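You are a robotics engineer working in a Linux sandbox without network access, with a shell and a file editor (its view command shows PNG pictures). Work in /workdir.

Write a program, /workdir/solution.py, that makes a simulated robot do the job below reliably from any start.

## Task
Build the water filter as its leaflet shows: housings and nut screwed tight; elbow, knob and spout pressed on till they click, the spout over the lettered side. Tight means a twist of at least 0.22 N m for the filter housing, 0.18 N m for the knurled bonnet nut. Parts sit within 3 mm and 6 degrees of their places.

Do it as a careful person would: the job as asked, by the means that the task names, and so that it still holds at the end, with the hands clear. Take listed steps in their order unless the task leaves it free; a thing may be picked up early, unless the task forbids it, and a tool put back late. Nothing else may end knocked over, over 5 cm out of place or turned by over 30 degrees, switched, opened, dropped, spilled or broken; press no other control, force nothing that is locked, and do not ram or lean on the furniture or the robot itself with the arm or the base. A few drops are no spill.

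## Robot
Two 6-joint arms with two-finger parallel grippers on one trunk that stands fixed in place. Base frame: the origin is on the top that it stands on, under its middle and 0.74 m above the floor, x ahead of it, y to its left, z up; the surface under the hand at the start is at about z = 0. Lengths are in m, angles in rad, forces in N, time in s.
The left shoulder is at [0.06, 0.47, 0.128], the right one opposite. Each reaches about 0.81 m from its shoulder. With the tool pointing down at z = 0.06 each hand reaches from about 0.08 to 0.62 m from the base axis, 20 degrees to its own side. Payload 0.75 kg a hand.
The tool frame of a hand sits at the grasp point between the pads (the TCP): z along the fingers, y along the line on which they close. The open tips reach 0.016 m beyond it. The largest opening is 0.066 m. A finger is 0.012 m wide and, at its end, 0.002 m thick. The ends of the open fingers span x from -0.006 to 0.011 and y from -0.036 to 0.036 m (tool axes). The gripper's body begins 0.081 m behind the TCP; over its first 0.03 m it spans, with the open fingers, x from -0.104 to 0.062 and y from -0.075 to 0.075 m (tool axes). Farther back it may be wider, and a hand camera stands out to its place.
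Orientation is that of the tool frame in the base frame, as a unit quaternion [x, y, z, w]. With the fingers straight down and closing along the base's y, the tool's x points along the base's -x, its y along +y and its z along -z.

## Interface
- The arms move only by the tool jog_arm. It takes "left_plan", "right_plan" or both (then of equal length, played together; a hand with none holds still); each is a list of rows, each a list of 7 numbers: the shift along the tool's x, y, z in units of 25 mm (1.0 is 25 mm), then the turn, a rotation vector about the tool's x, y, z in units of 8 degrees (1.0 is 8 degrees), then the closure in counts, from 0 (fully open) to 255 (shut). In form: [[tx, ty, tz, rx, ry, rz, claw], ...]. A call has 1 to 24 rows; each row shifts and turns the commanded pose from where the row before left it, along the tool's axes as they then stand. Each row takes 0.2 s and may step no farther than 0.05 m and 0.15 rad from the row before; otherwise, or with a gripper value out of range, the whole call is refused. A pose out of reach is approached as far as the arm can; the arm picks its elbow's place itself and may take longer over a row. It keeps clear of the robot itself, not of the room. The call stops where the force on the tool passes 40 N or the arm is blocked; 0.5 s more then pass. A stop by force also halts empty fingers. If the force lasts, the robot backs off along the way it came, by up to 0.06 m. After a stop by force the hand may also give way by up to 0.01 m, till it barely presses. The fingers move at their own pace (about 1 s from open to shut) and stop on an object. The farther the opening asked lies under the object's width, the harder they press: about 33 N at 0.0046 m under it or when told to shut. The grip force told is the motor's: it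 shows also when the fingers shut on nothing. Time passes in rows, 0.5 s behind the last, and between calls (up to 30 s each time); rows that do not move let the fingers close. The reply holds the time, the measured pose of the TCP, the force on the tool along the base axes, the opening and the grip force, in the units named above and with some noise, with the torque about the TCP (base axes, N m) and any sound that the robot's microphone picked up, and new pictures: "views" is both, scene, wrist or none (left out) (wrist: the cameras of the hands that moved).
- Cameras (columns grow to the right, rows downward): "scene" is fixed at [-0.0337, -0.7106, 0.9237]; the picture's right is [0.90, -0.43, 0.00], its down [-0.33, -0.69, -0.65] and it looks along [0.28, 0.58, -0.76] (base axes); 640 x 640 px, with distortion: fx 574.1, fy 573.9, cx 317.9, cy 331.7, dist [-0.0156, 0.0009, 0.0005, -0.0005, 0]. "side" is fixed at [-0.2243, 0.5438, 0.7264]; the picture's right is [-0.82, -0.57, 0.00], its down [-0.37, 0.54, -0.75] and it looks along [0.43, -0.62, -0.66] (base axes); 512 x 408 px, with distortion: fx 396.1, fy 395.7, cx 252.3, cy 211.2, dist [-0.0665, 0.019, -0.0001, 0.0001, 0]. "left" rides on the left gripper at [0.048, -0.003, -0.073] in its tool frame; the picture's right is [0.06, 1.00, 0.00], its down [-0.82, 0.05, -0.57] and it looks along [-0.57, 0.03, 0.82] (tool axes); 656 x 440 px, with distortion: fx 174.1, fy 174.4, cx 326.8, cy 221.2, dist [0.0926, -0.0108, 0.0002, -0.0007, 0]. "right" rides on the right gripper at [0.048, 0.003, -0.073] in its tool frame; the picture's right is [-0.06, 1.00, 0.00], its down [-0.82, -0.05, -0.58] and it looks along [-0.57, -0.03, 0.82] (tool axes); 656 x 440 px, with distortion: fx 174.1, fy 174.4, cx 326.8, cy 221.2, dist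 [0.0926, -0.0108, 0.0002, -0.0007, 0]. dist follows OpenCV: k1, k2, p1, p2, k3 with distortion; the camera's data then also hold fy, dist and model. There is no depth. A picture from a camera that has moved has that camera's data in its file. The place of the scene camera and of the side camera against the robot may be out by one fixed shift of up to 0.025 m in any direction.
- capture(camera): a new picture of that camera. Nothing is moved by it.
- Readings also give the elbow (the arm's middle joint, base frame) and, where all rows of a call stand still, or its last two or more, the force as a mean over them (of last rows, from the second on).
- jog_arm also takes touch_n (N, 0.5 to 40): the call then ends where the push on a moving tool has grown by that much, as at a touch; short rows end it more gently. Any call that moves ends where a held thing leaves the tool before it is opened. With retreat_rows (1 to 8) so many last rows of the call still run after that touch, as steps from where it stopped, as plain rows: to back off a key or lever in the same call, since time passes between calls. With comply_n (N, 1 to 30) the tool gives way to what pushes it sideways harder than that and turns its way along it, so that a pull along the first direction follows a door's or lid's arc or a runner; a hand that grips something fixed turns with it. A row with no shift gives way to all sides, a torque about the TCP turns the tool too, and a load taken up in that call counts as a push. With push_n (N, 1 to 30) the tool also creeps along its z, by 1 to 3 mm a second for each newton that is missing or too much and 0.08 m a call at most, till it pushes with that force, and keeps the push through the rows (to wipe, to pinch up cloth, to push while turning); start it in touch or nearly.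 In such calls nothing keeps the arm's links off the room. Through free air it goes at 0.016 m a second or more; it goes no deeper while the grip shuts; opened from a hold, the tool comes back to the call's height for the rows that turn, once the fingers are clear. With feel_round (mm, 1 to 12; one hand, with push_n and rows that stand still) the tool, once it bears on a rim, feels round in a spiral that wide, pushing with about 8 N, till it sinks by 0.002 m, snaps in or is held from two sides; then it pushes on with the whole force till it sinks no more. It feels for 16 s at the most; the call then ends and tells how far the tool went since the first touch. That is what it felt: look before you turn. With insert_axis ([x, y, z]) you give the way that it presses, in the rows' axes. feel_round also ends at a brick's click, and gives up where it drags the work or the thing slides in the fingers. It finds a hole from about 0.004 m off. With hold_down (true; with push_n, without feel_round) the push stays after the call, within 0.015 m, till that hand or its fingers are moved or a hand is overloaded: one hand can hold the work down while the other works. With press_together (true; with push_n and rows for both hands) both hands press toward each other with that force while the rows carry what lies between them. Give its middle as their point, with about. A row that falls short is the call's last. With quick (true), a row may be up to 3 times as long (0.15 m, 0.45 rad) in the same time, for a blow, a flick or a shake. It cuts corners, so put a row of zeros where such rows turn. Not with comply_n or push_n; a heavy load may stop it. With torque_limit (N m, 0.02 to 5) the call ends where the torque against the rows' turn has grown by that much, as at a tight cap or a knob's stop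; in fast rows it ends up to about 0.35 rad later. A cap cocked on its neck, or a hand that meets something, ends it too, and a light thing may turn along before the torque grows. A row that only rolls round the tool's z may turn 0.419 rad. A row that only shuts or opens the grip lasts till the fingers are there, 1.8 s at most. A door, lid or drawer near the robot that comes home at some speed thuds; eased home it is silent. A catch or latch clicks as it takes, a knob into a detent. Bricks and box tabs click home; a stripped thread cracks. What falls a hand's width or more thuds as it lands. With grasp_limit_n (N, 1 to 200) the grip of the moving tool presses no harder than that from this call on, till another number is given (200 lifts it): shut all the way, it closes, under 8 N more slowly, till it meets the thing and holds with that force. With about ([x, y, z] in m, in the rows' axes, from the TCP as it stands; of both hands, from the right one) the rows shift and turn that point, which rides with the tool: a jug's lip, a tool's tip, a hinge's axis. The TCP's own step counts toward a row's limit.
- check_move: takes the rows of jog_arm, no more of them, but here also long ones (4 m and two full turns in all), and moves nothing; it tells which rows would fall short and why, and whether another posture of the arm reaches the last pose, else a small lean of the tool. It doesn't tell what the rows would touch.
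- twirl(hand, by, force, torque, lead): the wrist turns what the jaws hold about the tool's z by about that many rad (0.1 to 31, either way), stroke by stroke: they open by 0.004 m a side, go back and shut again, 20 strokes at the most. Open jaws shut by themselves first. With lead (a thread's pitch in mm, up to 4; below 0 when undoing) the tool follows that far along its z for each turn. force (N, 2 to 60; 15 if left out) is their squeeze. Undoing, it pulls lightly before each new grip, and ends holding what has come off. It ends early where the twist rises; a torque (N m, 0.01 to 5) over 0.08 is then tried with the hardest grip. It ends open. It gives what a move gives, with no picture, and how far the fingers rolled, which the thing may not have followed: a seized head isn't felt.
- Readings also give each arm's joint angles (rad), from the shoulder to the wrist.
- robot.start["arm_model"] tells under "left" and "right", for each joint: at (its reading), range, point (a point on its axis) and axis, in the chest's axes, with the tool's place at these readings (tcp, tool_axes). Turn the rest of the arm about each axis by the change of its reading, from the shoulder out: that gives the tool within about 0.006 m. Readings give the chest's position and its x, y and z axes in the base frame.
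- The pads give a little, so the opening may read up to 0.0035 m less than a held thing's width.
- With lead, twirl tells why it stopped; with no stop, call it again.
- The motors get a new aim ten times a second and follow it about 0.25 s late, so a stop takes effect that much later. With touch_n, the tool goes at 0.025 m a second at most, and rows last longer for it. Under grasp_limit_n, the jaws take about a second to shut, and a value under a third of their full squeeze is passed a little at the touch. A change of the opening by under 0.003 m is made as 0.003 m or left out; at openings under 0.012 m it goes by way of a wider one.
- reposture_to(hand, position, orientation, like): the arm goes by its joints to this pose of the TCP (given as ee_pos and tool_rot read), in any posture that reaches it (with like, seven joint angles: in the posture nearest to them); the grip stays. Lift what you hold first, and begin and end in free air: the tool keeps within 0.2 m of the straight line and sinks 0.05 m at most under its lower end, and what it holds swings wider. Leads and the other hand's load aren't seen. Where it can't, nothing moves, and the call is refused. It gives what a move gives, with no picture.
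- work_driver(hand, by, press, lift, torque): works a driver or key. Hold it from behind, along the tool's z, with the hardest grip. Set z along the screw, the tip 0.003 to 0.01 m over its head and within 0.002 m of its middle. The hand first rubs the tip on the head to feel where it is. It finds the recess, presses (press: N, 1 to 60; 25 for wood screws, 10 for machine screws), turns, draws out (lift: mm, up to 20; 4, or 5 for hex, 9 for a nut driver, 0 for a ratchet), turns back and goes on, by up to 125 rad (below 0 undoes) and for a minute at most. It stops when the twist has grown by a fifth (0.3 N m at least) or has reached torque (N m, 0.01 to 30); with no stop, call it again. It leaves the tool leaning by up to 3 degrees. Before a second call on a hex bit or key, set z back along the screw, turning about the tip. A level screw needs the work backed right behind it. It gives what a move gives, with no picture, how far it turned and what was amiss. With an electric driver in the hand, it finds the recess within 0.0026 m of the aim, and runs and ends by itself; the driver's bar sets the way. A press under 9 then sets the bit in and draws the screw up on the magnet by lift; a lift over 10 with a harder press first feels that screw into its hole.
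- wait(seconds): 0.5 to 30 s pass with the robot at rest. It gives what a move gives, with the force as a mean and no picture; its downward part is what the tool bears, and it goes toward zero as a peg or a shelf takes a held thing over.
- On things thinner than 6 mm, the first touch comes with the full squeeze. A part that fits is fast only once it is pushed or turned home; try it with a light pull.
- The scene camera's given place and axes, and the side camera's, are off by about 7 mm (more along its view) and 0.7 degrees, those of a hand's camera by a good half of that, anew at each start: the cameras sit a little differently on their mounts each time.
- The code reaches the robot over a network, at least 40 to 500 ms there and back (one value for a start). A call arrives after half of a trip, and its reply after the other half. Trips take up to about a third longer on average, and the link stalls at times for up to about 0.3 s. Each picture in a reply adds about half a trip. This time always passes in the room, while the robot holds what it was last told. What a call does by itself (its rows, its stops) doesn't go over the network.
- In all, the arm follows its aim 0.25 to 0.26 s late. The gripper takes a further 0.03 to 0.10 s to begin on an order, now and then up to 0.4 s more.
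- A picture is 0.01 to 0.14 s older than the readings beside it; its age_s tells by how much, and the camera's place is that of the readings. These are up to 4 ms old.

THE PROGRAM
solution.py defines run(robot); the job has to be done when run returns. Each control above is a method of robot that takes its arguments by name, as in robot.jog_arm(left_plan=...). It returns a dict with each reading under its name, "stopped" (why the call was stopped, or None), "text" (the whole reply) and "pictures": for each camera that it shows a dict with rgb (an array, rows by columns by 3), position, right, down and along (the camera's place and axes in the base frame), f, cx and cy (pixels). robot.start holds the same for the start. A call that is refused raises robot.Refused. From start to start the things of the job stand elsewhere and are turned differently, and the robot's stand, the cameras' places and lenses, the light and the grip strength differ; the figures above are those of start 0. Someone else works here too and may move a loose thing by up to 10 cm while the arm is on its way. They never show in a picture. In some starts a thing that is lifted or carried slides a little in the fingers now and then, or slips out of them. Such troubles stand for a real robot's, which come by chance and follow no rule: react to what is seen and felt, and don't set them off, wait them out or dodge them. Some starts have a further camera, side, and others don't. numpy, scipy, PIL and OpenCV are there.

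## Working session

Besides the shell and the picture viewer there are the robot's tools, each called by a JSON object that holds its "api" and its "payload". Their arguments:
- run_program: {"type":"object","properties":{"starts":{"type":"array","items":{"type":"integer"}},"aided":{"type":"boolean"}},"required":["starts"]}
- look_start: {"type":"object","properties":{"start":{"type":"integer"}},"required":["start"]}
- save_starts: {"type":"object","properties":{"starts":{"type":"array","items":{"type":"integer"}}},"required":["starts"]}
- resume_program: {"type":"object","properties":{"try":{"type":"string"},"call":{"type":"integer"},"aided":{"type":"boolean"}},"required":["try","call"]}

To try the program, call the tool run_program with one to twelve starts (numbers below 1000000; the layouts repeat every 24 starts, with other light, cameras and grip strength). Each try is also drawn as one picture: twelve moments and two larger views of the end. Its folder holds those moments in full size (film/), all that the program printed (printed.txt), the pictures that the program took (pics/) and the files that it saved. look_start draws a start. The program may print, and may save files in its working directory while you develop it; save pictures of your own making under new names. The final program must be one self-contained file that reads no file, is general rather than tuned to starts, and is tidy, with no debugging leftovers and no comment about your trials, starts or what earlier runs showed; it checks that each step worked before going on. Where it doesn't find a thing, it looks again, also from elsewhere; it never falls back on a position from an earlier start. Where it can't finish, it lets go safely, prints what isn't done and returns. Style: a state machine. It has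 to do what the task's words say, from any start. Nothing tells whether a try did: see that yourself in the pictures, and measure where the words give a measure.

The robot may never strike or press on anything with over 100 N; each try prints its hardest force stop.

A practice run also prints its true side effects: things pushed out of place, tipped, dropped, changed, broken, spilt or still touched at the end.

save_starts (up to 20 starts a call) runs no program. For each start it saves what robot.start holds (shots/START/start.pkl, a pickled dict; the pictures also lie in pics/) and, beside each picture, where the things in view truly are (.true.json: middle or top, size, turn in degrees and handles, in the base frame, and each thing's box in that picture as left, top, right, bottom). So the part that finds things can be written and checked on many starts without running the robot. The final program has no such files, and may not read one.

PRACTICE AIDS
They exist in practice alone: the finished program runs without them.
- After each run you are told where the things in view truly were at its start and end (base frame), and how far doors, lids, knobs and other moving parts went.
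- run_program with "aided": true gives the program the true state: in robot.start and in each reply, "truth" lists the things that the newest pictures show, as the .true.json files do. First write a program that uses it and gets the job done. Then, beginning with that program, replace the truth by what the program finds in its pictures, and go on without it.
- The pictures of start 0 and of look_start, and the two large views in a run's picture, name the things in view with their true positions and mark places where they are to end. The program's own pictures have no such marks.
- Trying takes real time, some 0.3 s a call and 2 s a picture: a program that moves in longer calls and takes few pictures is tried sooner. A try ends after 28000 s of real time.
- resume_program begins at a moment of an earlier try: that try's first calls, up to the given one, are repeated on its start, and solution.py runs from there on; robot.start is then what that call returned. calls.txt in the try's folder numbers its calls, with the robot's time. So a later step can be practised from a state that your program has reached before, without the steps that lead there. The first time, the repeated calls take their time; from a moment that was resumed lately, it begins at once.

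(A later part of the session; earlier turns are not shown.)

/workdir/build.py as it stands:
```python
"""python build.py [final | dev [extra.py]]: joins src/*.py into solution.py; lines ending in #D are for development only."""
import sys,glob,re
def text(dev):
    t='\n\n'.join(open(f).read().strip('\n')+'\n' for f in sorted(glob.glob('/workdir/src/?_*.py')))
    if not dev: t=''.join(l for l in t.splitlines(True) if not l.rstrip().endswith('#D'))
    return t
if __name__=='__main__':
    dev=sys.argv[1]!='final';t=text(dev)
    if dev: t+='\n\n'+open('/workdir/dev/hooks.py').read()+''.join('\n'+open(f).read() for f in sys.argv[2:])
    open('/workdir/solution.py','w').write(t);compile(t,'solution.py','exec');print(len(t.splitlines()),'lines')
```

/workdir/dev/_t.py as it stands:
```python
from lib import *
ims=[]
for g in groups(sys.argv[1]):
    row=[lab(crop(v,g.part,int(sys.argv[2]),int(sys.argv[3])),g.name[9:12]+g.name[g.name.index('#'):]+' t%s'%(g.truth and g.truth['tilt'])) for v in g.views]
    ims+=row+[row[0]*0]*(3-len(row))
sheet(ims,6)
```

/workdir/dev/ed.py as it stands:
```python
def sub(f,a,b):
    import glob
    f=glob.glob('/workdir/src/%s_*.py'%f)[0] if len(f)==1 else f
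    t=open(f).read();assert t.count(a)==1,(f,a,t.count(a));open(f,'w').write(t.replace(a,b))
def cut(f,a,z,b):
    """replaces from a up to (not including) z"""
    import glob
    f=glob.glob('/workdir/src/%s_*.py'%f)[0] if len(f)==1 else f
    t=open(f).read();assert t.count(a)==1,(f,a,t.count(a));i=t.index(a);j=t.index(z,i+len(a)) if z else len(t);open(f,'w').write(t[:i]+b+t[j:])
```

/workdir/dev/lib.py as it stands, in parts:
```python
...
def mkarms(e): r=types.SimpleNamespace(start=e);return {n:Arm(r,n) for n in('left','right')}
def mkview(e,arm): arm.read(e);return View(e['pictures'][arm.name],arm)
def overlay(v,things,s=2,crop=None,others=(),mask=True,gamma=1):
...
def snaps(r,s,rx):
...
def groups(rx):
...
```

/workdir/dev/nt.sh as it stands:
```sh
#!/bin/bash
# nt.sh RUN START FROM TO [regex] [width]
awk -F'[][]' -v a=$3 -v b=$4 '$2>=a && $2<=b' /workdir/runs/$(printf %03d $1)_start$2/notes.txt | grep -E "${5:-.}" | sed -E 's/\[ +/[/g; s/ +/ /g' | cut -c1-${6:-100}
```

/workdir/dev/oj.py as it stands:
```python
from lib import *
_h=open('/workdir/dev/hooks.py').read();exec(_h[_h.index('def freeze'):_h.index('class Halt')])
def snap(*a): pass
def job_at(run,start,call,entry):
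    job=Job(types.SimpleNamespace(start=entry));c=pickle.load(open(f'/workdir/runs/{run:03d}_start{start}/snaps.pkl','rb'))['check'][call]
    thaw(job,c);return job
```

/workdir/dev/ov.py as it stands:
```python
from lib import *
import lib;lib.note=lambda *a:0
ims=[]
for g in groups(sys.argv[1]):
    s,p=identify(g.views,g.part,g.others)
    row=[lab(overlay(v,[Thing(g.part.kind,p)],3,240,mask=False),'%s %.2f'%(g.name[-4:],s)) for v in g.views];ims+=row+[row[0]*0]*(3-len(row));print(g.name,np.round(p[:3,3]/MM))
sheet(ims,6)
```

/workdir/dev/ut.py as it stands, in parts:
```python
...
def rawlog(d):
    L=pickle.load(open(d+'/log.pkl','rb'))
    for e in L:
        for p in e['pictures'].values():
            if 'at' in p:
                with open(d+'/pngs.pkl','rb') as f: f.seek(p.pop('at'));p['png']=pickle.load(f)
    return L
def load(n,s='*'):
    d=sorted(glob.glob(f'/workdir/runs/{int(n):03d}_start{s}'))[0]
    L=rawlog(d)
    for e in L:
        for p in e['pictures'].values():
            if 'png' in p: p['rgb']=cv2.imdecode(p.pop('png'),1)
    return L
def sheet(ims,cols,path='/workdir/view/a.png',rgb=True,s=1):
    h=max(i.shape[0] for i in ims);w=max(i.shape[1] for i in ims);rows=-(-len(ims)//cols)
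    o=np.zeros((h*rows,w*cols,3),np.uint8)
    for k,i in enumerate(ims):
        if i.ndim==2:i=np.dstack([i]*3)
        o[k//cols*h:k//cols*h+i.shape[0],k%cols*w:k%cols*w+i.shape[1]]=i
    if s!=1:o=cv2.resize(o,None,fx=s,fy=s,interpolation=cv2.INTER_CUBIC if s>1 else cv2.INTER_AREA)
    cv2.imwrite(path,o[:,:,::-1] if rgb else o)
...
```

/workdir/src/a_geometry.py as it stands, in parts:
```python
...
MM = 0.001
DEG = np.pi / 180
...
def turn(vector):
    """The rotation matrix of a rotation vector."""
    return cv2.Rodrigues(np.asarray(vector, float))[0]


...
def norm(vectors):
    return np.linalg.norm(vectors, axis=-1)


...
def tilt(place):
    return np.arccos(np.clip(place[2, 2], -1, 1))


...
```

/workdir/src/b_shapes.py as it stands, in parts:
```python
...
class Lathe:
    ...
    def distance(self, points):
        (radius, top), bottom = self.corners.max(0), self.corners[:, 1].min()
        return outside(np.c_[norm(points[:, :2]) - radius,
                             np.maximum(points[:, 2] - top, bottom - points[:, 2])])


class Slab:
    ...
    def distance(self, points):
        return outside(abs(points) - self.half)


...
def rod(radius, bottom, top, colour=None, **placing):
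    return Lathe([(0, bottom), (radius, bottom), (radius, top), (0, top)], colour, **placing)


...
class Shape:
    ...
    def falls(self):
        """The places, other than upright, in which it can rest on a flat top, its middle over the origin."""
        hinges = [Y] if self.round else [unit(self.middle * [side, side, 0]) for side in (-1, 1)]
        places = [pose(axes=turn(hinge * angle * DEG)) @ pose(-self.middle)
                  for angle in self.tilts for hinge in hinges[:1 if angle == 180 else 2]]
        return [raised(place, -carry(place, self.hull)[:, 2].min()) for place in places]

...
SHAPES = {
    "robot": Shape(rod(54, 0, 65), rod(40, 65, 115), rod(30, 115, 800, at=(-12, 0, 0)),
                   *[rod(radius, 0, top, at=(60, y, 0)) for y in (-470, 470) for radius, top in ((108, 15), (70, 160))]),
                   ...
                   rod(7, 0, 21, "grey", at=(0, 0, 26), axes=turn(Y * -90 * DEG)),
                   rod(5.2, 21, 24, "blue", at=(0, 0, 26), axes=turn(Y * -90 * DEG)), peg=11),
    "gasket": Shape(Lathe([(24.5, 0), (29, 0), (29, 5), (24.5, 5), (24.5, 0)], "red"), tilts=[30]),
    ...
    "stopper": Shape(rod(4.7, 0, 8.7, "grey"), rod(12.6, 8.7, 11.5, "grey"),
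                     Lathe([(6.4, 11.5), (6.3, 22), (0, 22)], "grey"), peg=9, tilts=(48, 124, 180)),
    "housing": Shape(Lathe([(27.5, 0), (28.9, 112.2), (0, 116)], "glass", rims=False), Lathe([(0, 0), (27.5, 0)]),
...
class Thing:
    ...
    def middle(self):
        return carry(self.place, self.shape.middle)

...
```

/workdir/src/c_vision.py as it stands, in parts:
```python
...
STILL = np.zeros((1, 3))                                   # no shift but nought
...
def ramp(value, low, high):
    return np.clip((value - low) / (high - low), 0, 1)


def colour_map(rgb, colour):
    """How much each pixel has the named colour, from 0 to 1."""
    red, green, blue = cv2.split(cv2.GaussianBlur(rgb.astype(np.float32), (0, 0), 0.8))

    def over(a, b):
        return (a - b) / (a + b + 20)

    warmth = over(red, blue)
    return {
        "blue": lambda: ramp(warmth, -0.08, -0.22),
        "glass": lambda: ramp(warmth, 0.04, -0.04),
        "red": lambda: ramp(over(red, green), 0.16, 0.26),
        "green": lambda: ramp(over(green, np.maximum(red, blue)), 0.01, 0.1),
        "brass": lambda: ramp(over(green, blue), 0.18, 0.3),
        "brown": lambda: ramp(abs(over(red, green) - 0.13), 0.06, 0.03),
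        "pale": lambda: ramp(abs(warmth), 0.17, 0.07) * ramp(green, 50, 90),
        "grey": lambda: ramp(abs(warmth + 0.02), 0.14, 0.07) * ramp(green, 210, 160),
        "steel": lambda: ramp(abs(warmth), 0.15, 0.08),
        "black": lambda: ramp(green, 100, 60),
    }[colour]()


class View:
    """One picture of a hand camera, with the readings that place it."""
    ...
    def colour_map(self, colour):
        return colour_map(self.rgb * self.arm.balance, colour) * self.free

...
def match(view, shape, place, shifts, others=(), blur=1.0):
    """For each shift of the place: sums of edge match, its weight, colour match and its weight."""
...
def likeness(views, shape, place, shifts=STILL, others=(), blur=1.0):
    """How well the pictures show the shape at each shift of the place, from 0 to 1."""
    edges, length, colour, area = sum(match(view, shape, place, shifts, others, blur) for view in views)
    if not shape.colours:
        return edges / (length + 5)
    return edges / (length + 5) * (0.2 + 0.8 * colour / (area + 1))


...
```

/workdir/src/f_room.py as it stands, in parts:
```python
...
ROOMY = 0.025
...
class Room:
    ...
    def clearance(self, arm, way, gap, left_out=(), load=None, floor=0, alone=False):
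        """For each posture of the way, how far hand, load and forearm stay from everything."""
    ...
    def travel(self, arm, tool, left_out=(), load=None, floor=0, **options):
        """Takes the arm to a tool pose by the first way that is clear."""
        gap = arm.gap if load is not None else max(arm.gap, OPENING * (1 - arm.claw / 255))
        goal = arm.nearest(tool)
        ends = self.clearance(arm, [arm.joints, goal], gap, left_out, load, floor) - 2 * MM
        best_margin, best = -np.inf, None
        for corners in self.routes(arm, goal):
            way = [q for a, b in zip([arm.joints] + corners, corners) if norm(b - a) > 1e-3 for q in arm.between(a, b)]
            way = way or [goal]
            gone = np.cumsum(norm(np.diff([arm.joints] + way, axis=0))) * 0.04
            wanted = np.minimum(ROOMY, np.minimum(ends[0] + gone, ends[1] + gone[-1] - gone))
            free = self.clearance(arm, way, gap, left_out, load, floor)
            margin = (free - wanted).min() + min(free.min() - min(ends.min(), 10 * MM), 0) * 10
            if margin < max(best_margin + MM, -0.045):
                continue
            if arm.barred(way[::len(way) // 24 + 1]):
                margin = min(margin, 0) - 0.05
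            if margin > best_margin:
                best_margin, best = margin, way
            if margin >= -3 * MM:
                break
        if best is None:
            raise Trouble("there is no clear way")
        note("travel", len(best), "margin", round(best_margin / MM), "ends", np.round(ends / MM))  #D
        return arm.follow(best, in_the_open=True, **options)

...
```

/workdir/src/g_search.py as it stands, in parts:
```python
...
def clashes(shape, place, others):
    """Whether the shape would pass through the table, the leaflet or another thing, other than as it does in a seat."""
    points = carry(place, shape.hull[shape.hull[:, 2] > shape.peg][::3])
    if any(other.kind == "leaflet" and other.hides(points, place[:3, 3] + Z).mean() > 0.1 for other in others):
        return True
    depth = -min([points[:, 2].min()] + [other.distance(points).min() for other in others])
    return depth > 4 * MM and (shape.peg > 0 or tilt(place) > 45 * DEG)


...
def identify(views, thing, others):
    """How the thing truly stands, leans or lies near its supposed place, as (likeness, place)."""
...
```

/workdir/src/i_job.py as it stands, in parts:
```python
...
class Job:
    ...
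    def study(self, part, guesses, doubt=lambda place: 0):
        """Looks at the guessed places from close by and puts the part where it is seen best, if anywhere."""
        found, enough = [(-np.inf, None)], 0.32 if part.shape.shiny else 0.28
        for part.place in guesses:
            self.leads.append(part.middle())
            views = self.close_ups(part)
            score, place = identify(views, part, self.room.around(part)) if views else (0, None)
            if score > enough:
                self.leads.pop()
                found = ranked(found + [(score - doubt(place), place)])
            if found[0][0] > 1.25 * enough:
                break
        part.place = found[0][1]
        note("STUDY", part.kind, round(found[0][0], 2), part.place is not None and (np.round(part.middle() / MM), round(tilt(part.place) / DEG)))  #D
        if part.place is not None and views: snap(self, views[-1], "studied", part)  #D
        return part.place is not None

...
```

```bash
cd /workdir/dev && export OMP_NUM_THREADS=1 OPENBLAS_NUM_THREADS=1 && cp -r ../src ../bak/src_051 && cat > _e.py <<'E'
from ed import *
cut('f','''        ends = self.clearance(arm, [arm.joints, goal]''','''        best_margin, best''','''
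        def spare(way, **rules):
            free = self.clearance(arm, [arm.joints] + way, gap, left_out, load, **rules)
            gone, ends = np.cumsum(norm(np.diff([arm.joints] + way, axis=0))) * 0.04, free[[0, -1]] - 2 * MM
            wanted = np.minimum(ROOMY, np.minimum(ends[0] + gone, ends[1] + gone[-1] - gone))
            return (free[1:] - wanted).min() + min(free.min() - min(ends.min(), 10 * MM), 0) * 10

''')
cut('f','''            gone = np.cumsum(norm(np.diff([arm.joints] + way, axis=0))) * 0.04
''','''            if margin < max(best_margin''','''            margin = min(spare(way, alone=True), spare(way, floor=floor))
''')
sub('f',''', "ends", np.round(ends / MM))  #D''',''', "ends", np.round(self.clearance(arm, [arm.joints, goal], gap, left_out, load, alone=True) / MM - 2))  #D''')
E
python _e.py; sed -n '/def travel/,/def park/p' ../src/f_room.py; python mk.py 51; python _t.py '051_start11(6 elbow #(3[5-9]|47|797)|8 check)' 2 110; python - <<'E'
from lib import *
for g in groups('051_start11[68]'): print(g.name,np.round(g.part.middle()/MM),g.truth and (g.truth['centre'],g.truth['tilt']))
E
```

```text
    def travel(self, arm, tool, left_out=(), load=None, floor=0, **options):
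        """Takes the arm to a tool pose by the first way that is clear."""
        gap = arm.gap if load is not None else max(arm.gap, OPENING * (1 - arm.claw / 255))
        goal = arm.nearest(tool)

        def spare(way, **rules):
            free = self.clearance(arm, [arm.joints] + way, gap, left_out, load, **rules)
            gone, ends = np.cumsum(norm(np.diff([arm.joints] + way, axis=0))) * 0.04, free[[0, -1]] - 2 * MM
            wanted = np.minimum(ROOMY, np.minimum(ends[0] + gone, ends[1] + gone[-1] - gone))
            return (free[1:] - wanted).min() + min(free.min() - min(ends.min(), 10 * MM), 0) * 10

        best_margin, best = -np.inf, None
        for corners in self.routes(arm, goal):
            way = [q for a, b in zip([arm.joints] + corners, corners) if norm(b - a) > 1e-3 for q in arm.between(a, b)]
            way = way or [goal]
            margin = min(spare(way, alone=True), spare(way, floor=floor))
            if margin < max(best_margin + MM, -0.045):
                continue
            if arm.barred(way[::len(way) // 24 + 1]):
                margin = min(margin, 0) - 0.05
            if margin > best_margin:
                best_margin, best = margin, way
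            if margin >= -3 * MM:
                break
        if best is None:
            raise Trouble("there is no clear way")
        note("travel", len(best), "margin", round(best_margin / MM), "ends", np.round(self.clearance(arm, [arm.joints, goal], gap, left_out, load, alone=True) / MM - 2))  #D
        return arm.follow(best, in_the_open=True, **options)

    def park(self, arm, floor=0):
/workdir/runs/051_start116 19
/workdir/runs/051_start117 13
/workdir/runs/051_start118 7
/workdir/runs/051_start119 12
/workdir/runs/051_start120 16
/workdir/runs/051_start121 27
/workdir/runs/051_start122 31
/workdir/runs/051_start123 17
/workdir/runs/051_start124 13
/workdir/runs/051_start125 15
051_start116 check valve #112 [ 75. 110.   5.] ([0.075, 0.109, 0.006], 90)
051_start116 check valve #157 [357. -53.   4.] ([0.358, -0.054, 0.006], 0)
051_start116 check valve #207 [318. -11.   6.] ([0.319, -0.011, 0.006], 90)
051_start116 check valve #255 [355. -60.   4.] ([0.357, -0.061, 0.006], 0)
051_start116 check valve #292 [137.  78.  36.] ([0.138, 0.075, 0.036], 0)
051_start116 elbow #304 [ 250. -322.   28.] ([0.253, -0.324, 0.029], 0)
051_start116 elbow #345 [165. -93.  37.] ([0.292, -0.201, 0.008], 90)
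051_start116 elbow #355 [ 282. -194.    9.] ([0.292, -0.201, 0.008], 90)
051_start116 elbow #381 [ -81. -409.    8.] ([0.292, -0.201, 0.008], 90)
051_start116 elbow #392 [ 243. -226.   59.] ([0.292, -0.201, 0.008], 90)
051_start116 elbow #403 [136.  84.  60.] ([0.292, -0.201, 0.008], 90)
051_start116 elbow #470 [ 289. -200.    8.] ([0.292, -0.201, 0.008], 90)
051_start116 elbow #487 [136.  84.  61.] ([0.292, -0.201, 0.008], 90)
051_start116 elbow #555 [145.  -2.  38.] ([0.292, -0.201, 0.008], 90)
051_start116 elbow #630 [141.  -8.  36.] ([0.292, -0.201, 0.008], 90)
051_start116 elbow #647 [136.  85.  60.] ([0.292, -0.201, 0.008], 90)
051_start116 elbow #713 [162. -91.  36.] ([0.292, -0.201, 0.008], 90)
051_start116 elbow #730 [136.  85.  60.] ([0.292, -0.201, 0.008], 90)
051_start116 elbow #797 [ 289. -194.    8.] ([0.292, -0.201, 0.008], 90)
051_start118 check valve #106 [-22. 111.  61.] ([-0.012, 0.051, 0.006], 180)
051_start118 check valve #117 [125.  80.  36.] ([-0.012, 0.051, 0.006], 180)
051_start118 check valve #190 [124.  80.  36.] ([-0.012, 0.051, 0.006], 180)
051_start118 check valve #327 [125.  80.  36.] ([-0.012, 0.051, 0.006], 180)
051_start118 check valve #400 [125.  80.  36.] ([-0.012, 0.051, 0.006], 180)
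051_start118 check valve #537 [124.  80.  36.] ([-0.012, 0.051, 0.006], 180)
051_start118 check valve #610 [124.  80.  36.] ([-0.012, 0.051, 0.006], 180)
```

View /workdir/view/a.png

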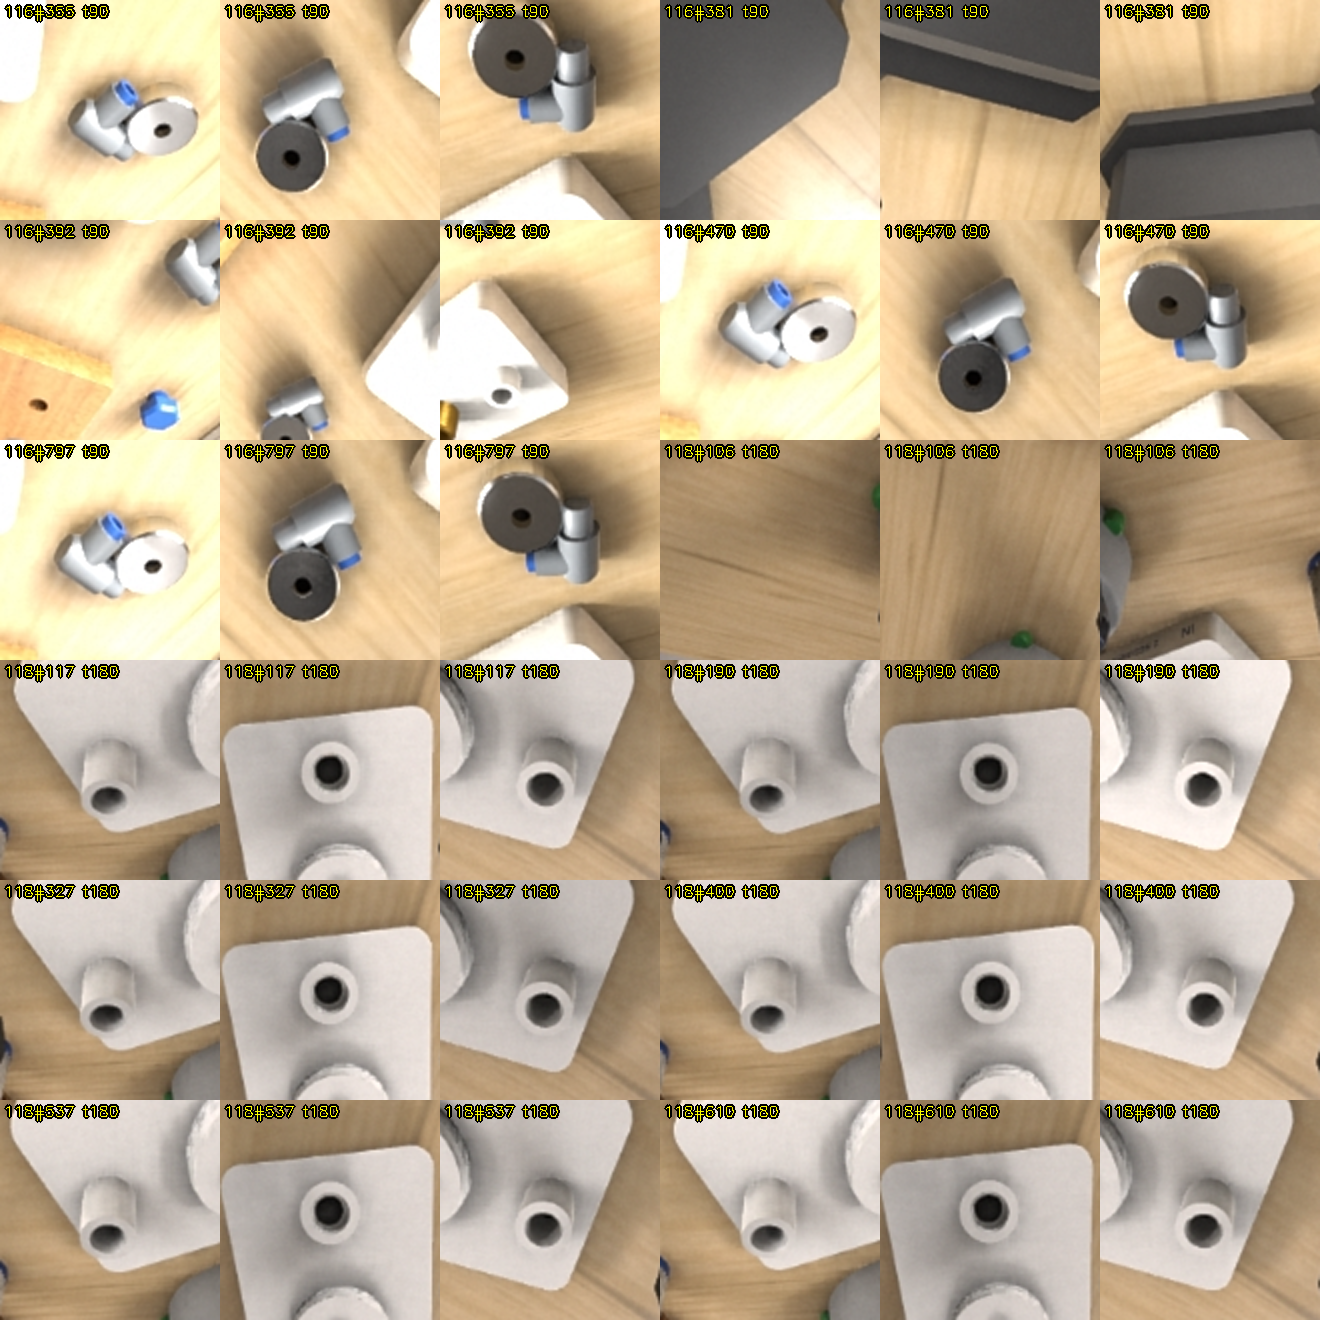

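```bash
cd /workdir/dev && export OMP_NUM_THREADS=1 OPENBLAS_NUM_THREADS=1 && ./nt.sh 51 116 355 355 'rests|polish' 120; ./nt.sh 51 116 470 470 'rests|polish' 120;  grep "found bonnet" ../runs/051_start116/notes.txt; cat ev.py; python - <<'E'
from lib import *
import lib
ims=[]
for v,p,T in snaps(51,118,'close #10[0-9]'):
    r=[t for t in T if t.kind=='robot'][0]
    ims.append(overlay(v,[r],1,mask=False))
L=rawlog('/workdir/runs/051_start118');
S=pickle.load(open('/workdir/runs/051_start118/snaps.pkl','rb'))['snaps']
A=mkarms(L[0])
for n in S: A[n['arm']].errors=n['errors']
k=0
for i,e in enumerate(L[80:100]):
    for nme,q in e['pictures'].items():
        q['rgb']=cv2.imdecode(q['png'],1);v=mkview(e,copy.copy(A[nme]));ims.append(overlay(v,[r],1,mask=False))
sheet(ims[:6],2)
E
```

```text
[355] rests [(0.08, 90), (0.25, 90), (0.14, 90), (0.08, 180)]
[355] polished 0.14 73
[355] polished 0.21 108
[355] polished 0.12 77
[470] rests [(0.08, 90), (0.25, 90), (0.08, 180), (0.0, False)]
[470] polished 0.22 111
[470] polished 0.22 110
[58] found bonnet nut 0.55 [ 308. -192.   -1.]
from lib import *
import re
import lib;lib.note=lambda *a:0
seen=set()
for g in groups(sys.argv[1]):
    if not g.views: continue
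    T=g.truth;near=T is not None and norm((T['centre']-g.part.middle())[:2])<.04
    key=(g.name[:18],near,tuple(np.round(g.part.middle()/.008)),T and T['tilt'])
    if key in seen: continue
    seen.add(key);t0=time.time()
    s,p=identify(g.views,g.part,g.others)
    print(g.name[9:],'%.2f'%s,p is not None and (round(tilt(p)/DEG),round(np.arctan2(p[1,2],p[0,2])/DEG)),'| true',T['tilt'] if near else 'NONE',np.round((carry(p,g.part.shape.middle)-T['centre'])/MM) if near and p is not None else '','BAD' if near and (p is None or abs(tilt(p)/DEG-T['tilt'])>12) else '','%.0fs'%(time.time()-t0),flush=True)
```

View /workdir/view/a.png

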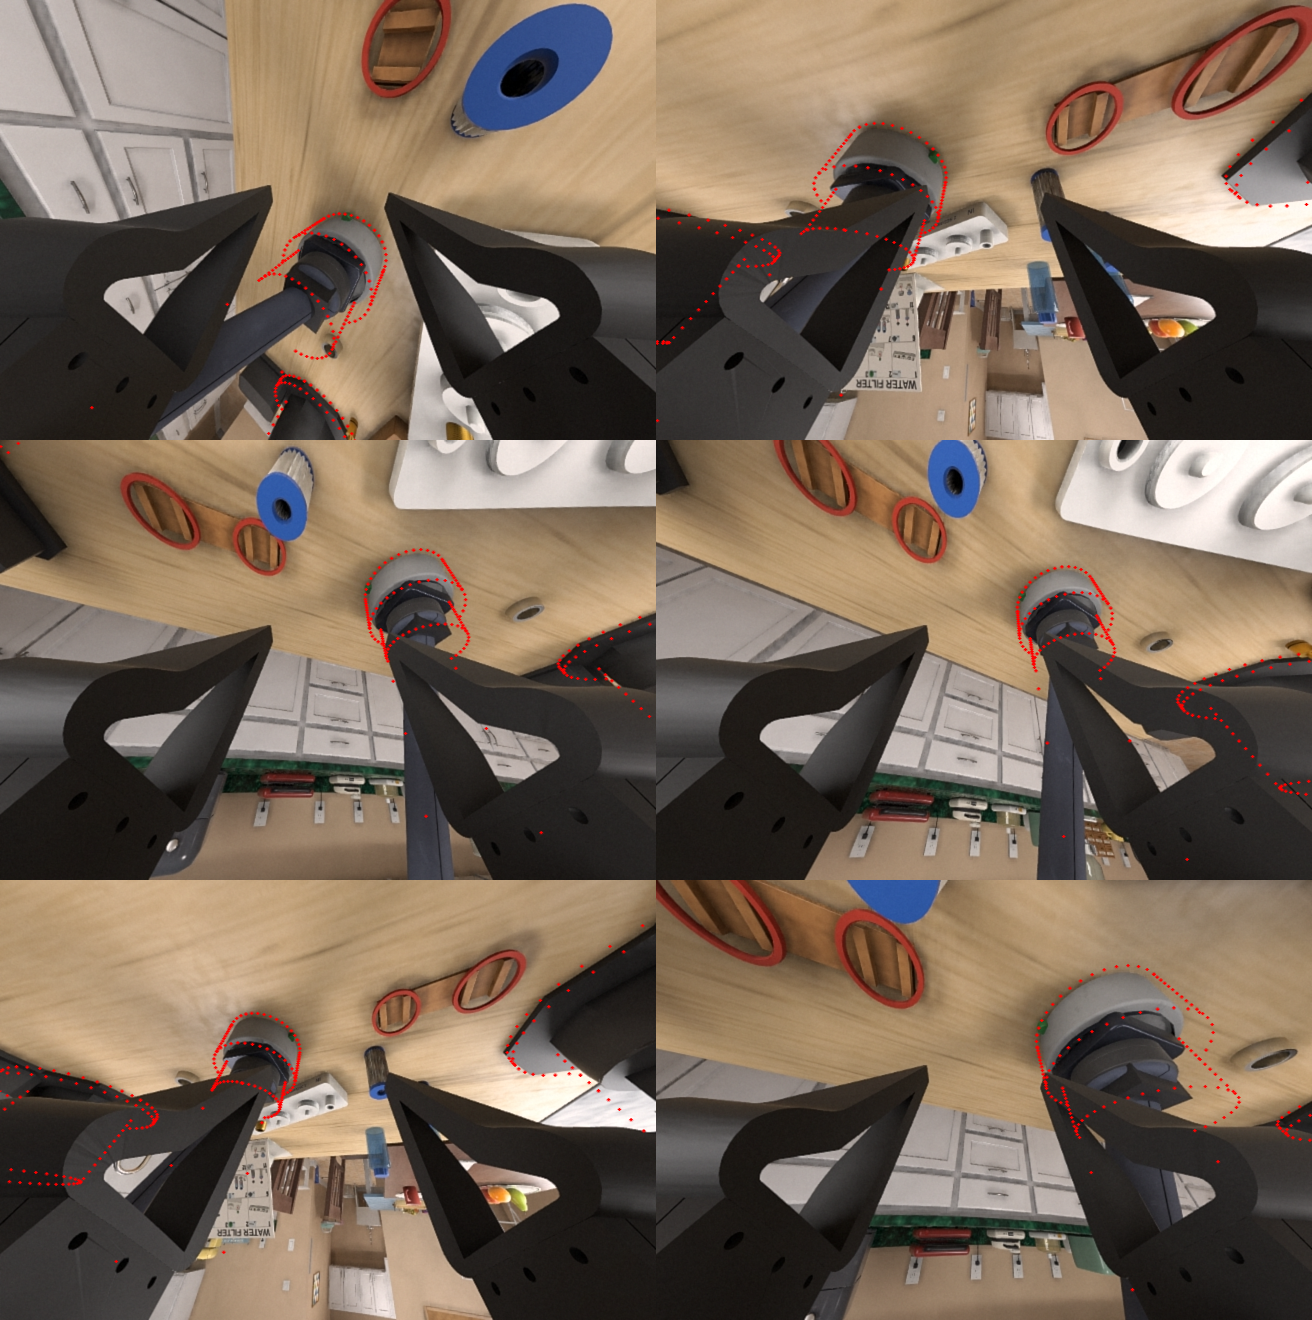

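```bash
cd /workdir/dev && export OMP_NUM_THREADS=1 OPENBLAS_NUM_THREADS=1 && cat > _e.py <<'E'
from ed import *
sub('g','''    depth = -min([points[:, 2].min()] + [other.distance(points).min() for other in others])
''','''    gaps = [other.distance(points).min() + 6 * MM * (other.shape.radius < 0.1) for other in others]    # parts give way
    depth = -min([points[:, 2].min()] + gaps)
''')
sub('b','rod(54, 0, 65)','rod(50, 0, 65)')
E
python _e.py; python ov.py '051_start116 elbow #(355|470|797)'
```

```text
051_start116 elbow #355 [ 304. -213.    8.]
051_start116 elbow #470 [ 304. -213.    8.]
051_start116 elbow #797 [ 304. -213.    8.]
```

View /workdir/view/a.png

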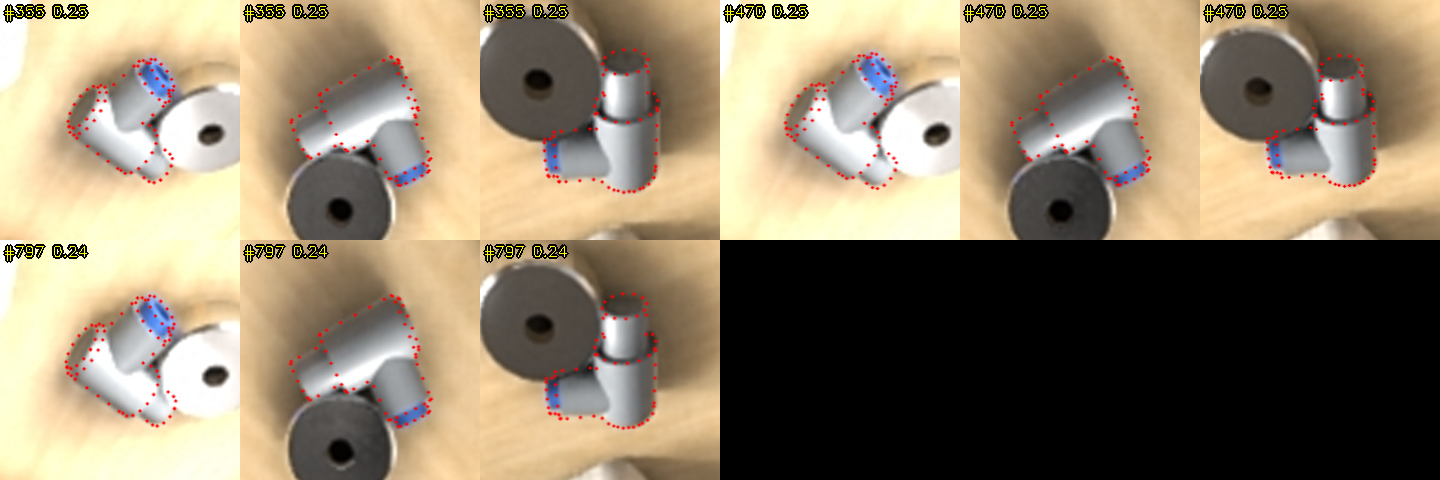

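```bash
cd /workdir/dev && export OMP_NUM_THREADS=1 OPENBLAS_NUM_THREADS=1 && cat > _x.py <<'E'
from lib import *
import lib;lib.note=lambda *a:0
cm=lib.colour_map;mode=[0]
def cm2(rgb,c):
    if c!='grey' or mode[0]==0: return cm(rgb,c)
    r,g,b=cv2.split(cv2.GaussianBlur(rgb.astype(np.float32),(0,0),.8));w=(r-b)/(r+b+20)
    n=ramp(abs(w+.02),.14,.07)
    return [0,n,n*ramp(g,255,190),n*ramp(g,240,180)][mode[0]]
lib.colour_map=cm2;seen=set()
for g in groups(sys.argv[1]):
    if not g.views: continue
    T=g.truth;near=T is not None and norm((T['centre']-g.part.middle())[:2])<.04
    key=(g.name[:18],near,tuple(np.round(g.part.middle()/.02)),T and T['tilt'])
    if key in seen: continue
    seen.add(key);mode[0]=0;View.colour_map.cache_clear()
    s,p=identify(g.views,g.part,g.others)
    if p is None: continue
    out=[]
    for mode[0] in range(4):
        View.colour_map.cache_clear();out.append(likeness(g.views,g.part.shape,p,others=g.others)[0])
    e,l,_,_=sum(match(v,g.part.shape,p,STILL,g.others) for v in g.views)
    print(g.name[9:],T['tilt'] if near else 'NONE',round(tilt(p)/DEG),'%.2f'%s,np.round(out,2),'edge %.2f'%(e/(l+5))[0],flush=True)
E
(python _x.py '05[01].*elbow' > /tmp/a.txt &  python _x.py '05[01].*stopper' > /tmp/b.txt; wait); cat /tmp/a.txt /tmp/b.txt
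```

```text
125 elbow #68 0 0 0.48 [0.48 0.5  0.5  0.5 ] edge 0.59
125 elbow #109 90 90 0.35 [0.35 0.35 0.35 0.35] edge 0.45
125 elbow #132 NONE 90 0.02 [0.02 0.03 0.03 0.03] edge 0.10
125 elbow #184 90 90 0.35 [0.35 0.35 0.35 0.35] edge 0.48
125 elbow #281 NONE 0 0.05 [0.05 0.1  0.07 0.06] edge 0.12
125 elbow #378 NONE 89 0.11 [0.12 0.12 0.12 0.12] edge 0.22
125 elbow #473 90 90 0.36 [0.36 0.36 0.36 0.36] edge 0.45
125 elbow #532 90 90 0.37 [0.37 0.37 0.37 0.37] edge 0.45
125 elbow #547 NONE 89 0.09 [0.1 0.1 0.1 0.1] edge 0.18
125 elbow #567 NONE 90 0.01 [0.01 0.01 0.01 0.01] edge 0.05
125 elbow #729 NONE 19 0.03 [0.04 0.06 0.05 0.05] edge 0.09
116 elbow #304 0 0 0.38 [0.38 0.47 0.44 0.43] edge 0.62
116 elbow #345 NONE 10 0.03 [0.04 0.05 0.05 0.05] edge 0.06
116 elbow #355 90 90 0.25 [0.25 0.3  0.29 0.28] edge 0.43
116 elbow #381 NONE 90 0.09 [0.09 0.09 0.09 0.09] edge 0.13
116 elbow #392 NONE 90 0.08 [0.08 0.08 0.08 0.08] edge 0.19
116 elbow #403 NONE 36 0.13 [0.15 0.26 0.19 0.17] edge 0.28
116 elbow #555 NONE 0 0.07 [0.07 0.1  0.08 0.08] edge 0.12
125 elbow #68 0 0 0.48 [0.48 0.49 0.49 0.49] edge 0.59
125 elbow #112 90 90 0.37 [0.37 0.37 0.37 0.37] edge 0.45
125 elbow #169 180 180 0.41 [0.41 0.41 0.41 0.41] edge 0.51
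125 elbow #223 90 87 0.40 [0.46 0.46 0.46 0.46] edge 0.54
125 elbow #271 0 1 0.42 [0.49 0.49 0.49 0.49] edge 0.51
124 stopper #410 125 124 0.41 [0.41 0.52 0.49 0.47] edge 0.55
124 stopper #433 NONE 125 0.08 [0.1 0.1 0.1 0.1] edge 0.11
124 stopper #443 NONE 53 0.01 [0.01 0.01 0.01 0.01] edge 0.07
124 stopper #500 124 124 0.42 [0.42 0.51 0.49 0.47] edge 0.54
124 stopper #595 NONE 64 0.11 [0.13 0.14 0.14 0.14] edge 0.14
124 stopper #742 124 124 0.43 [0.43 0.48 0.47 0.46] edge 0.53
124 stopper #758 NONE 98 0.08 [0.09 0.09 0.09 0.09] edge 0.09
124 stopper #142 125 124 0.36 [0.36 0.38 0.38 0.38] edge 0.48
124 stopper #195 47 48 0.41 [0.41 0.63 0.54 0.5 ] edge 0.66
124 stopper #249 47 48 0.37 [0.37 0.61 0.46 0.41] edge 0.65
124 stopper #308 0 180 0.52 [0.52 0.66 0.61 0.59] edge 0.69
124 stopper #364 90 170 0.25 [0.29 0.29 0.29 0.29] edge 0.38
124 stopper #374 NONE 34 0.19 [0.22 0.24 0.24 0.23] edge 0.24
124 stopper #385 NONE 48 0.10 [0.1 0.1 0.1 0.1] edge 0.11
124 stopper #407 NONE 36 0.22 [0.25 0.25 0.25 0.25] edge 0.69
124 stopper #497 NONE 64 0.10 [0.11 0.13 0.13 0.12] edge 0.13
124 stopper #564 0 1 0.36 [0.41 0.43 0.43 0.42] edge 0.61
```

```bash
cd /workdir/dev && export OMP_NUM_THREADS=1 OPENBLAS_NUM_THREADS=1 && grep -E "DROP|STUDY|TRUTH|PLAN|TROUBLE" ../runs/051_start124/notes.txt | sed -E 's/\[ +/[/g; s/ +/ /g; s/array//g' | cut -c1-130 | tail -28; python ov.py '051_start124 stopper #(308|364|407|564)'
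```

```text
[62] PLAN sediment cartridge left -0.8 leeway 16.0 tips 72 lean 0 yaws -60 0 rest False
[92] PLAN stopper right 2.0 leeway 16.0 tips 13.5 lean -10 yaws 30 60 rest False
[107] DROP [270. -170. 63.]
[107] TROUBLE dropped for practice
[142] STUDY stopper 0.36 (([339., -147., 11.]), 124)
[142] TRUTH stopper [(([339., -148., 11.]), 125, -95.0), (([266., -366., 24.]), 0, -88.0)]
[144] PLAN stopper right 19.6 leeway 16.0 tips 4 lean 75 yaws -156 -45 rest False
[157] DROP [313. -142. 53.]
[157] TROUBLE dropped for practice
[195] STUDY stopper 0.41 (([385., -147., 11.]), 48)
[195] TRUTH stopper [(([386., -148., 11.]), 47, 22.0), (([266., -366., 24.]), 0, -88.0)]
[197] PLAN stopper right 2.7 leeway 16.0 tips 13.5 lean -30 yaws 60 15 rest False
[210] DROP [395. -60. 65.]
[210] TROUBLE dropped for practice
[249] STUDY stopper 0.37 (([413., 27., 11.]), 48)
[249] TRUTH stopper [(([414., 26., 11.]), 47, 32.0), (([266., -366., 24.]), 0, -88.0)]
[251] PLAN stopper left 4.5 leeway 16.0 tips 13.5 lean -7 yaws -107 0 rest False
[266] DROP [452. -1. 57.]
[266] TROUBLE dropped for practice
[308] STUDY stopper 0.52 (([453., 5., 11.]), 180)
[308] TRUTH stopper [(([453., 4., 11.]), 0, 34.0), (([266., -366., 24.]), 0, -88.0)]
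[310] PLAN stopper left 7.8 leeway 16.0 tips 4 lean 128 yaws -105 180 rest (([109., 220., 13.]), 90)
[396] STUDY stopper -inf False
[396] TRUTH stopper [(([119., 219., 13.]), 90, -89.0), (([266., -366., 24.]), 0, -88.0)]
[497] STUDY stopper 0.2 (([120., 221., 14.]), 92)
[497] TRUTH stopper [(([119., 219., 13.]), 90, -89.0), (([266., -366., 24.]), 0, -88.0)]
[499] PLAN stopper left 5.5 leeway 16.0 tips 13.5 lean 45 yaws 0 -150 rest False
051_start124 stopper #308 [453.   5.  22.]
051_start124 stopper #364 [119. 219.  23.]
051_start124 stopper #407 [210.  50. 111.]
051_start124 stopper #564 [213.  37. 120.]
```

View /workdir/view/a.png

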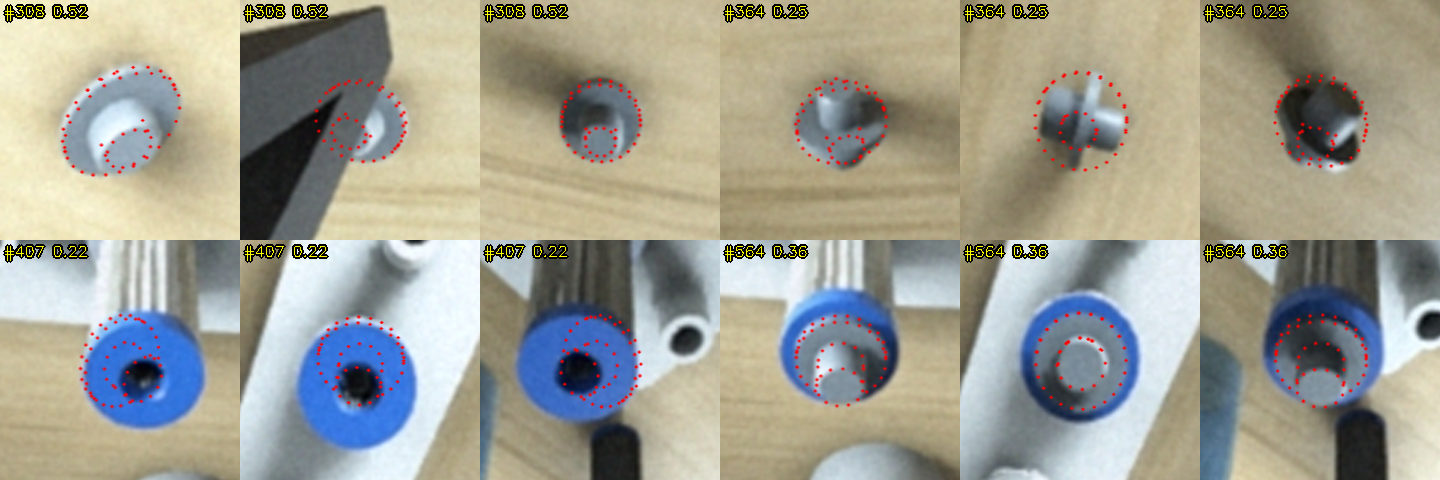

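```bash
cd /workdir/dev && export OMP_NUM_THREADS=1 OPENBLAS_NUM_THREADS=1 && cat > _e.py <<'E'
from ed import *
sub('b','tilts=(48, 124, 180)','tilts=(0, 48, 90, 124, 180)')
sub('b','axes=turn(Y * -90 * DEG)), peg=11),','axes=turn(Y * -90 * DEG)), peg=11, tilts=(0, 90, 180)),')
sub('b','hinges[:1 if angle == 180 else 2]','hinges[:2 if angle % 180 else 1]')
sub('b','"""The places, other than upright, in which it can rest on a flat top, its middle over the origin."""','"""The places in which it can come to rest on a flat top, its middle over the origin."""')
sub('c','ramp(green, 210, 160)','ramp(green, 240, 180)')
sub('i','''        found, enough = [(-np.inf, None)], 0.32 if part.shape.shiny else 0.28
''','''        found, enough = [(-np.inf, None)], (0.32 if part.shape.shiny else 0.28) - 0.04 * ramp(len(self.leads), 3, 8)
''')
E
python _e.py; grep -E "DROP|STUDY|TRUTH|PLAN|TROUBLE" ../runs/051_start122/notes.txt | sed -E 's/\[ +/[/g; s/ +/ /g; s/array//g' | cut -c1-130 | tail -42; cat ../runs/051_start122/printed.txt | tail -5
```

```text
[117] DROP [172. -379. 49.]
[117] TROUBLE dropped for practice
[172] STUDY spout 0.33 (([197., -443., 27.]), 88)
[172] TRUTH spout [(([195., -443., 27.]), 88, -6.0)]
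[182] STUDY spout 0.38 (([197., -443., 27.]), 88)
[182] TRUTH spout [(([195., -443., 27.]), 88, -6.0)]
[184] PLAN spout right 8.7 leeway 8.0 tips 41 lean 38 yaws 146 91 rest False
[215] DROP [128. -335. 52.]
[215] TROUBLE dropped for practice
[271] STUDY spout 0.37 (([177., -403., 20.]), 81)
[271] TRUTH spout [(([176., -404., 22.]), 80, -11.0)]
[281] STUDY spout 0.36 (([177., -403., 21.]), 81)
[281] TRUTH spout [(([176., -404., 22.]), 80, -11.0)]
[309] PLAN spout right 21.3 leeway 8.0 tips 72 lean 38 yaws 143 91 rest False
[336] DROP [154. -306. 67.]
[336] TROUBLE dropped for practice
[383] STUDY spout 0.35 (([195., -377., 21.]), 79)
[383] TRUTH spout [(([194., -378., 23.]), 76, -11.0)]
[393] STUDY spout 0.36 (([195., -377., 22.]), 77)
[393] TRUTH spout [(([194., -378., 23.]), 76, -11.0)]
[409] PLAN spout right 9.6 leeway 16.0 tips 41 lean 52 yaws 124 76 rest False
[421] TROUBLE stopped in row 1 (right hand): the force on the tool passed its limit at 45 N (the readings are from after the stop)
[467] STUDY spout 0.36 (([197., -375., 23.]), 76)
[467] TRUTH spout [(([195., -375., 23.]), 76, -11.0)]
[477] STUDY spout 0.36 (([196., -375., 22.]), 77)
[477] TRUTH spout [(([195., -375., 23.]), 76, -11.0)]
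[479] PLAN spout right 17.2 leeway 4.0 tips 41 lean -38 yaws -42 -89 rest False
[489] PLAN spout right 7.5 leeway 16.0 tips 41 lean 45 yaws 124 76 rest False
[499] TROUBLE stopped in row 1 (right hand): the force on the tool passed its limit at 40 N (the readings are from after the stop)
[555] STUDY spout 0.35 (([196., -373., 21.]), 79)
[555] TRUTH spout [(([195., -374., 23.]), 76, -11.0)]
[565] STUDY spout 0.34 (([196., -373., 21.]), 79)
[565] TRUTH spout [(([195., -374., 23.]), 76, -11.0)]
[567] PLAN spout right 13.9 leeway 6.0 tips 41 lean -45 yaws -46 -89 rest False
[595] TROUBLE stopped in row 4 (right hand): the held thing left the tool; the commanded pose is now the measured one
[651] STUDY spout 0.38 (([187., -372., 22.]), 81)
[651] TRUTH spout [(([186., -373., 22.]), 79, -11.0)]
[661] STUDY spout 0.36 (([187., -372., 21.]), 80)
[661] TRUTH spout [(([186., -373., 22.]), 79, -11.0)]
[671] PLAN spout right 8.4 leeway 16.0 tips 41 lean 45 yaws 129 76 rest False
[707] PLAN spout right 0.9 leeway 16.0 tips 41 lean -10 yaws -137 -179 rest False
[746] PLAN spout right 0.7 leeway 16.0 tips 41 lean -10 yaws 179 -179 rest False
spout, bring: dropped for practice
spout, bring: dropped for practice
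spout, approach: stopped in row 1 (right hand): the force on the tool passed its limit at 
spout, approach: stopped in row 1 (right hand): the force on the tool passed its limit at 
spout, grasp: stopped in row 4 (right hand): the held thing left the tool; the commanded p
```

```bash
cd /workdir/dev && export OMP_NUM_THREADS=1 OPENBLAS_NUM_THREADS=1 && cat sr.py | head -30; (timeout 500 python sr.py 51 116 118 120 > /tmp/a.txt 2>&1 & timeout 500 python sr.py 51 117 123 124 > /tmp/b.txt 2>&1; wait); cut -c1-260 /tmp/a.txt /tmp/b.txt; cd ..; python build.py dev; grep -c "dropped for practice" solution.py; df -h . | tail -1
```

```text
from oj import *
import lib
for s in map(int,sys.argv[2:]):
    r=int(sys.argv[1]);L=rawlog(f'/workdir/runs/{r:03d}_start{s}');C=pickle.load(open(f'/workdir/runs/{r:03d}_start{s}/snaps.pkl','rb'))['check'];c=sorted(C)[1]
    job=job_at(r,s,c,L[0]);V=[]
    for e in L[1:c+1]:
        for n,p in e['pictures'].items(): p['rgb']=cv2.imdecode(p['png'],1);V.append(mkview(e,job.arms[n=='right']))
    del L;old=[t.place for t in job.room.things];N=[];lib.note=lambda *a:N.append('%s %.2f'%(a[1][:7],a[2]))
    for t in job.room.things:
        if t.kind not in('robot','base'): t.place=None
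    lib.SURVEY(job.room,V)
    print(s,[n for n in N if n[:3] in('sto','bon','col')],[(t.kind,t.place is not None and o is not None and np.round((t.place-o)[:3,3]/MM)) for t,o in zip(job.room.things,old) if t.place is None or o is None or norm((t.place-o)[:3,3])>.0015],flush=True)
116 ['stopper 0.45', 'stopper 0.45', 'bonnet  0.55', 'collar 0.30'] [('stopper', array([  2., -49.,   0.])), ('stopper', array([-2., 49., -0.]))]
118 ['stopper 0.52', 'stopper 0.51', 'bonnet  0.71', 'collar 0.52'] []
120 ['stopper 0.56', 'stopper 0.56', 'bonnet  0.69', 'collar 0.58'] []
117 ['stopper 0.48', 'stopper 0.48', 'bonnet  0.64', 'collar 0.55'] []
123 ['stopper 0.54', 'stopper 0.51', 'bonnet  0.58', 'collar 0.60'] []
124 ['stopper 0.55', 'stopper 0.55', 'bonnet  0.58', 'collar 0.55'] [('stopper', array([  2., -50.,  -0.])), ('stopper', array([-2., 50.,  0.]))]
2395 lines
0
/dev/vda        252G  6.6G   75G   9% /
```

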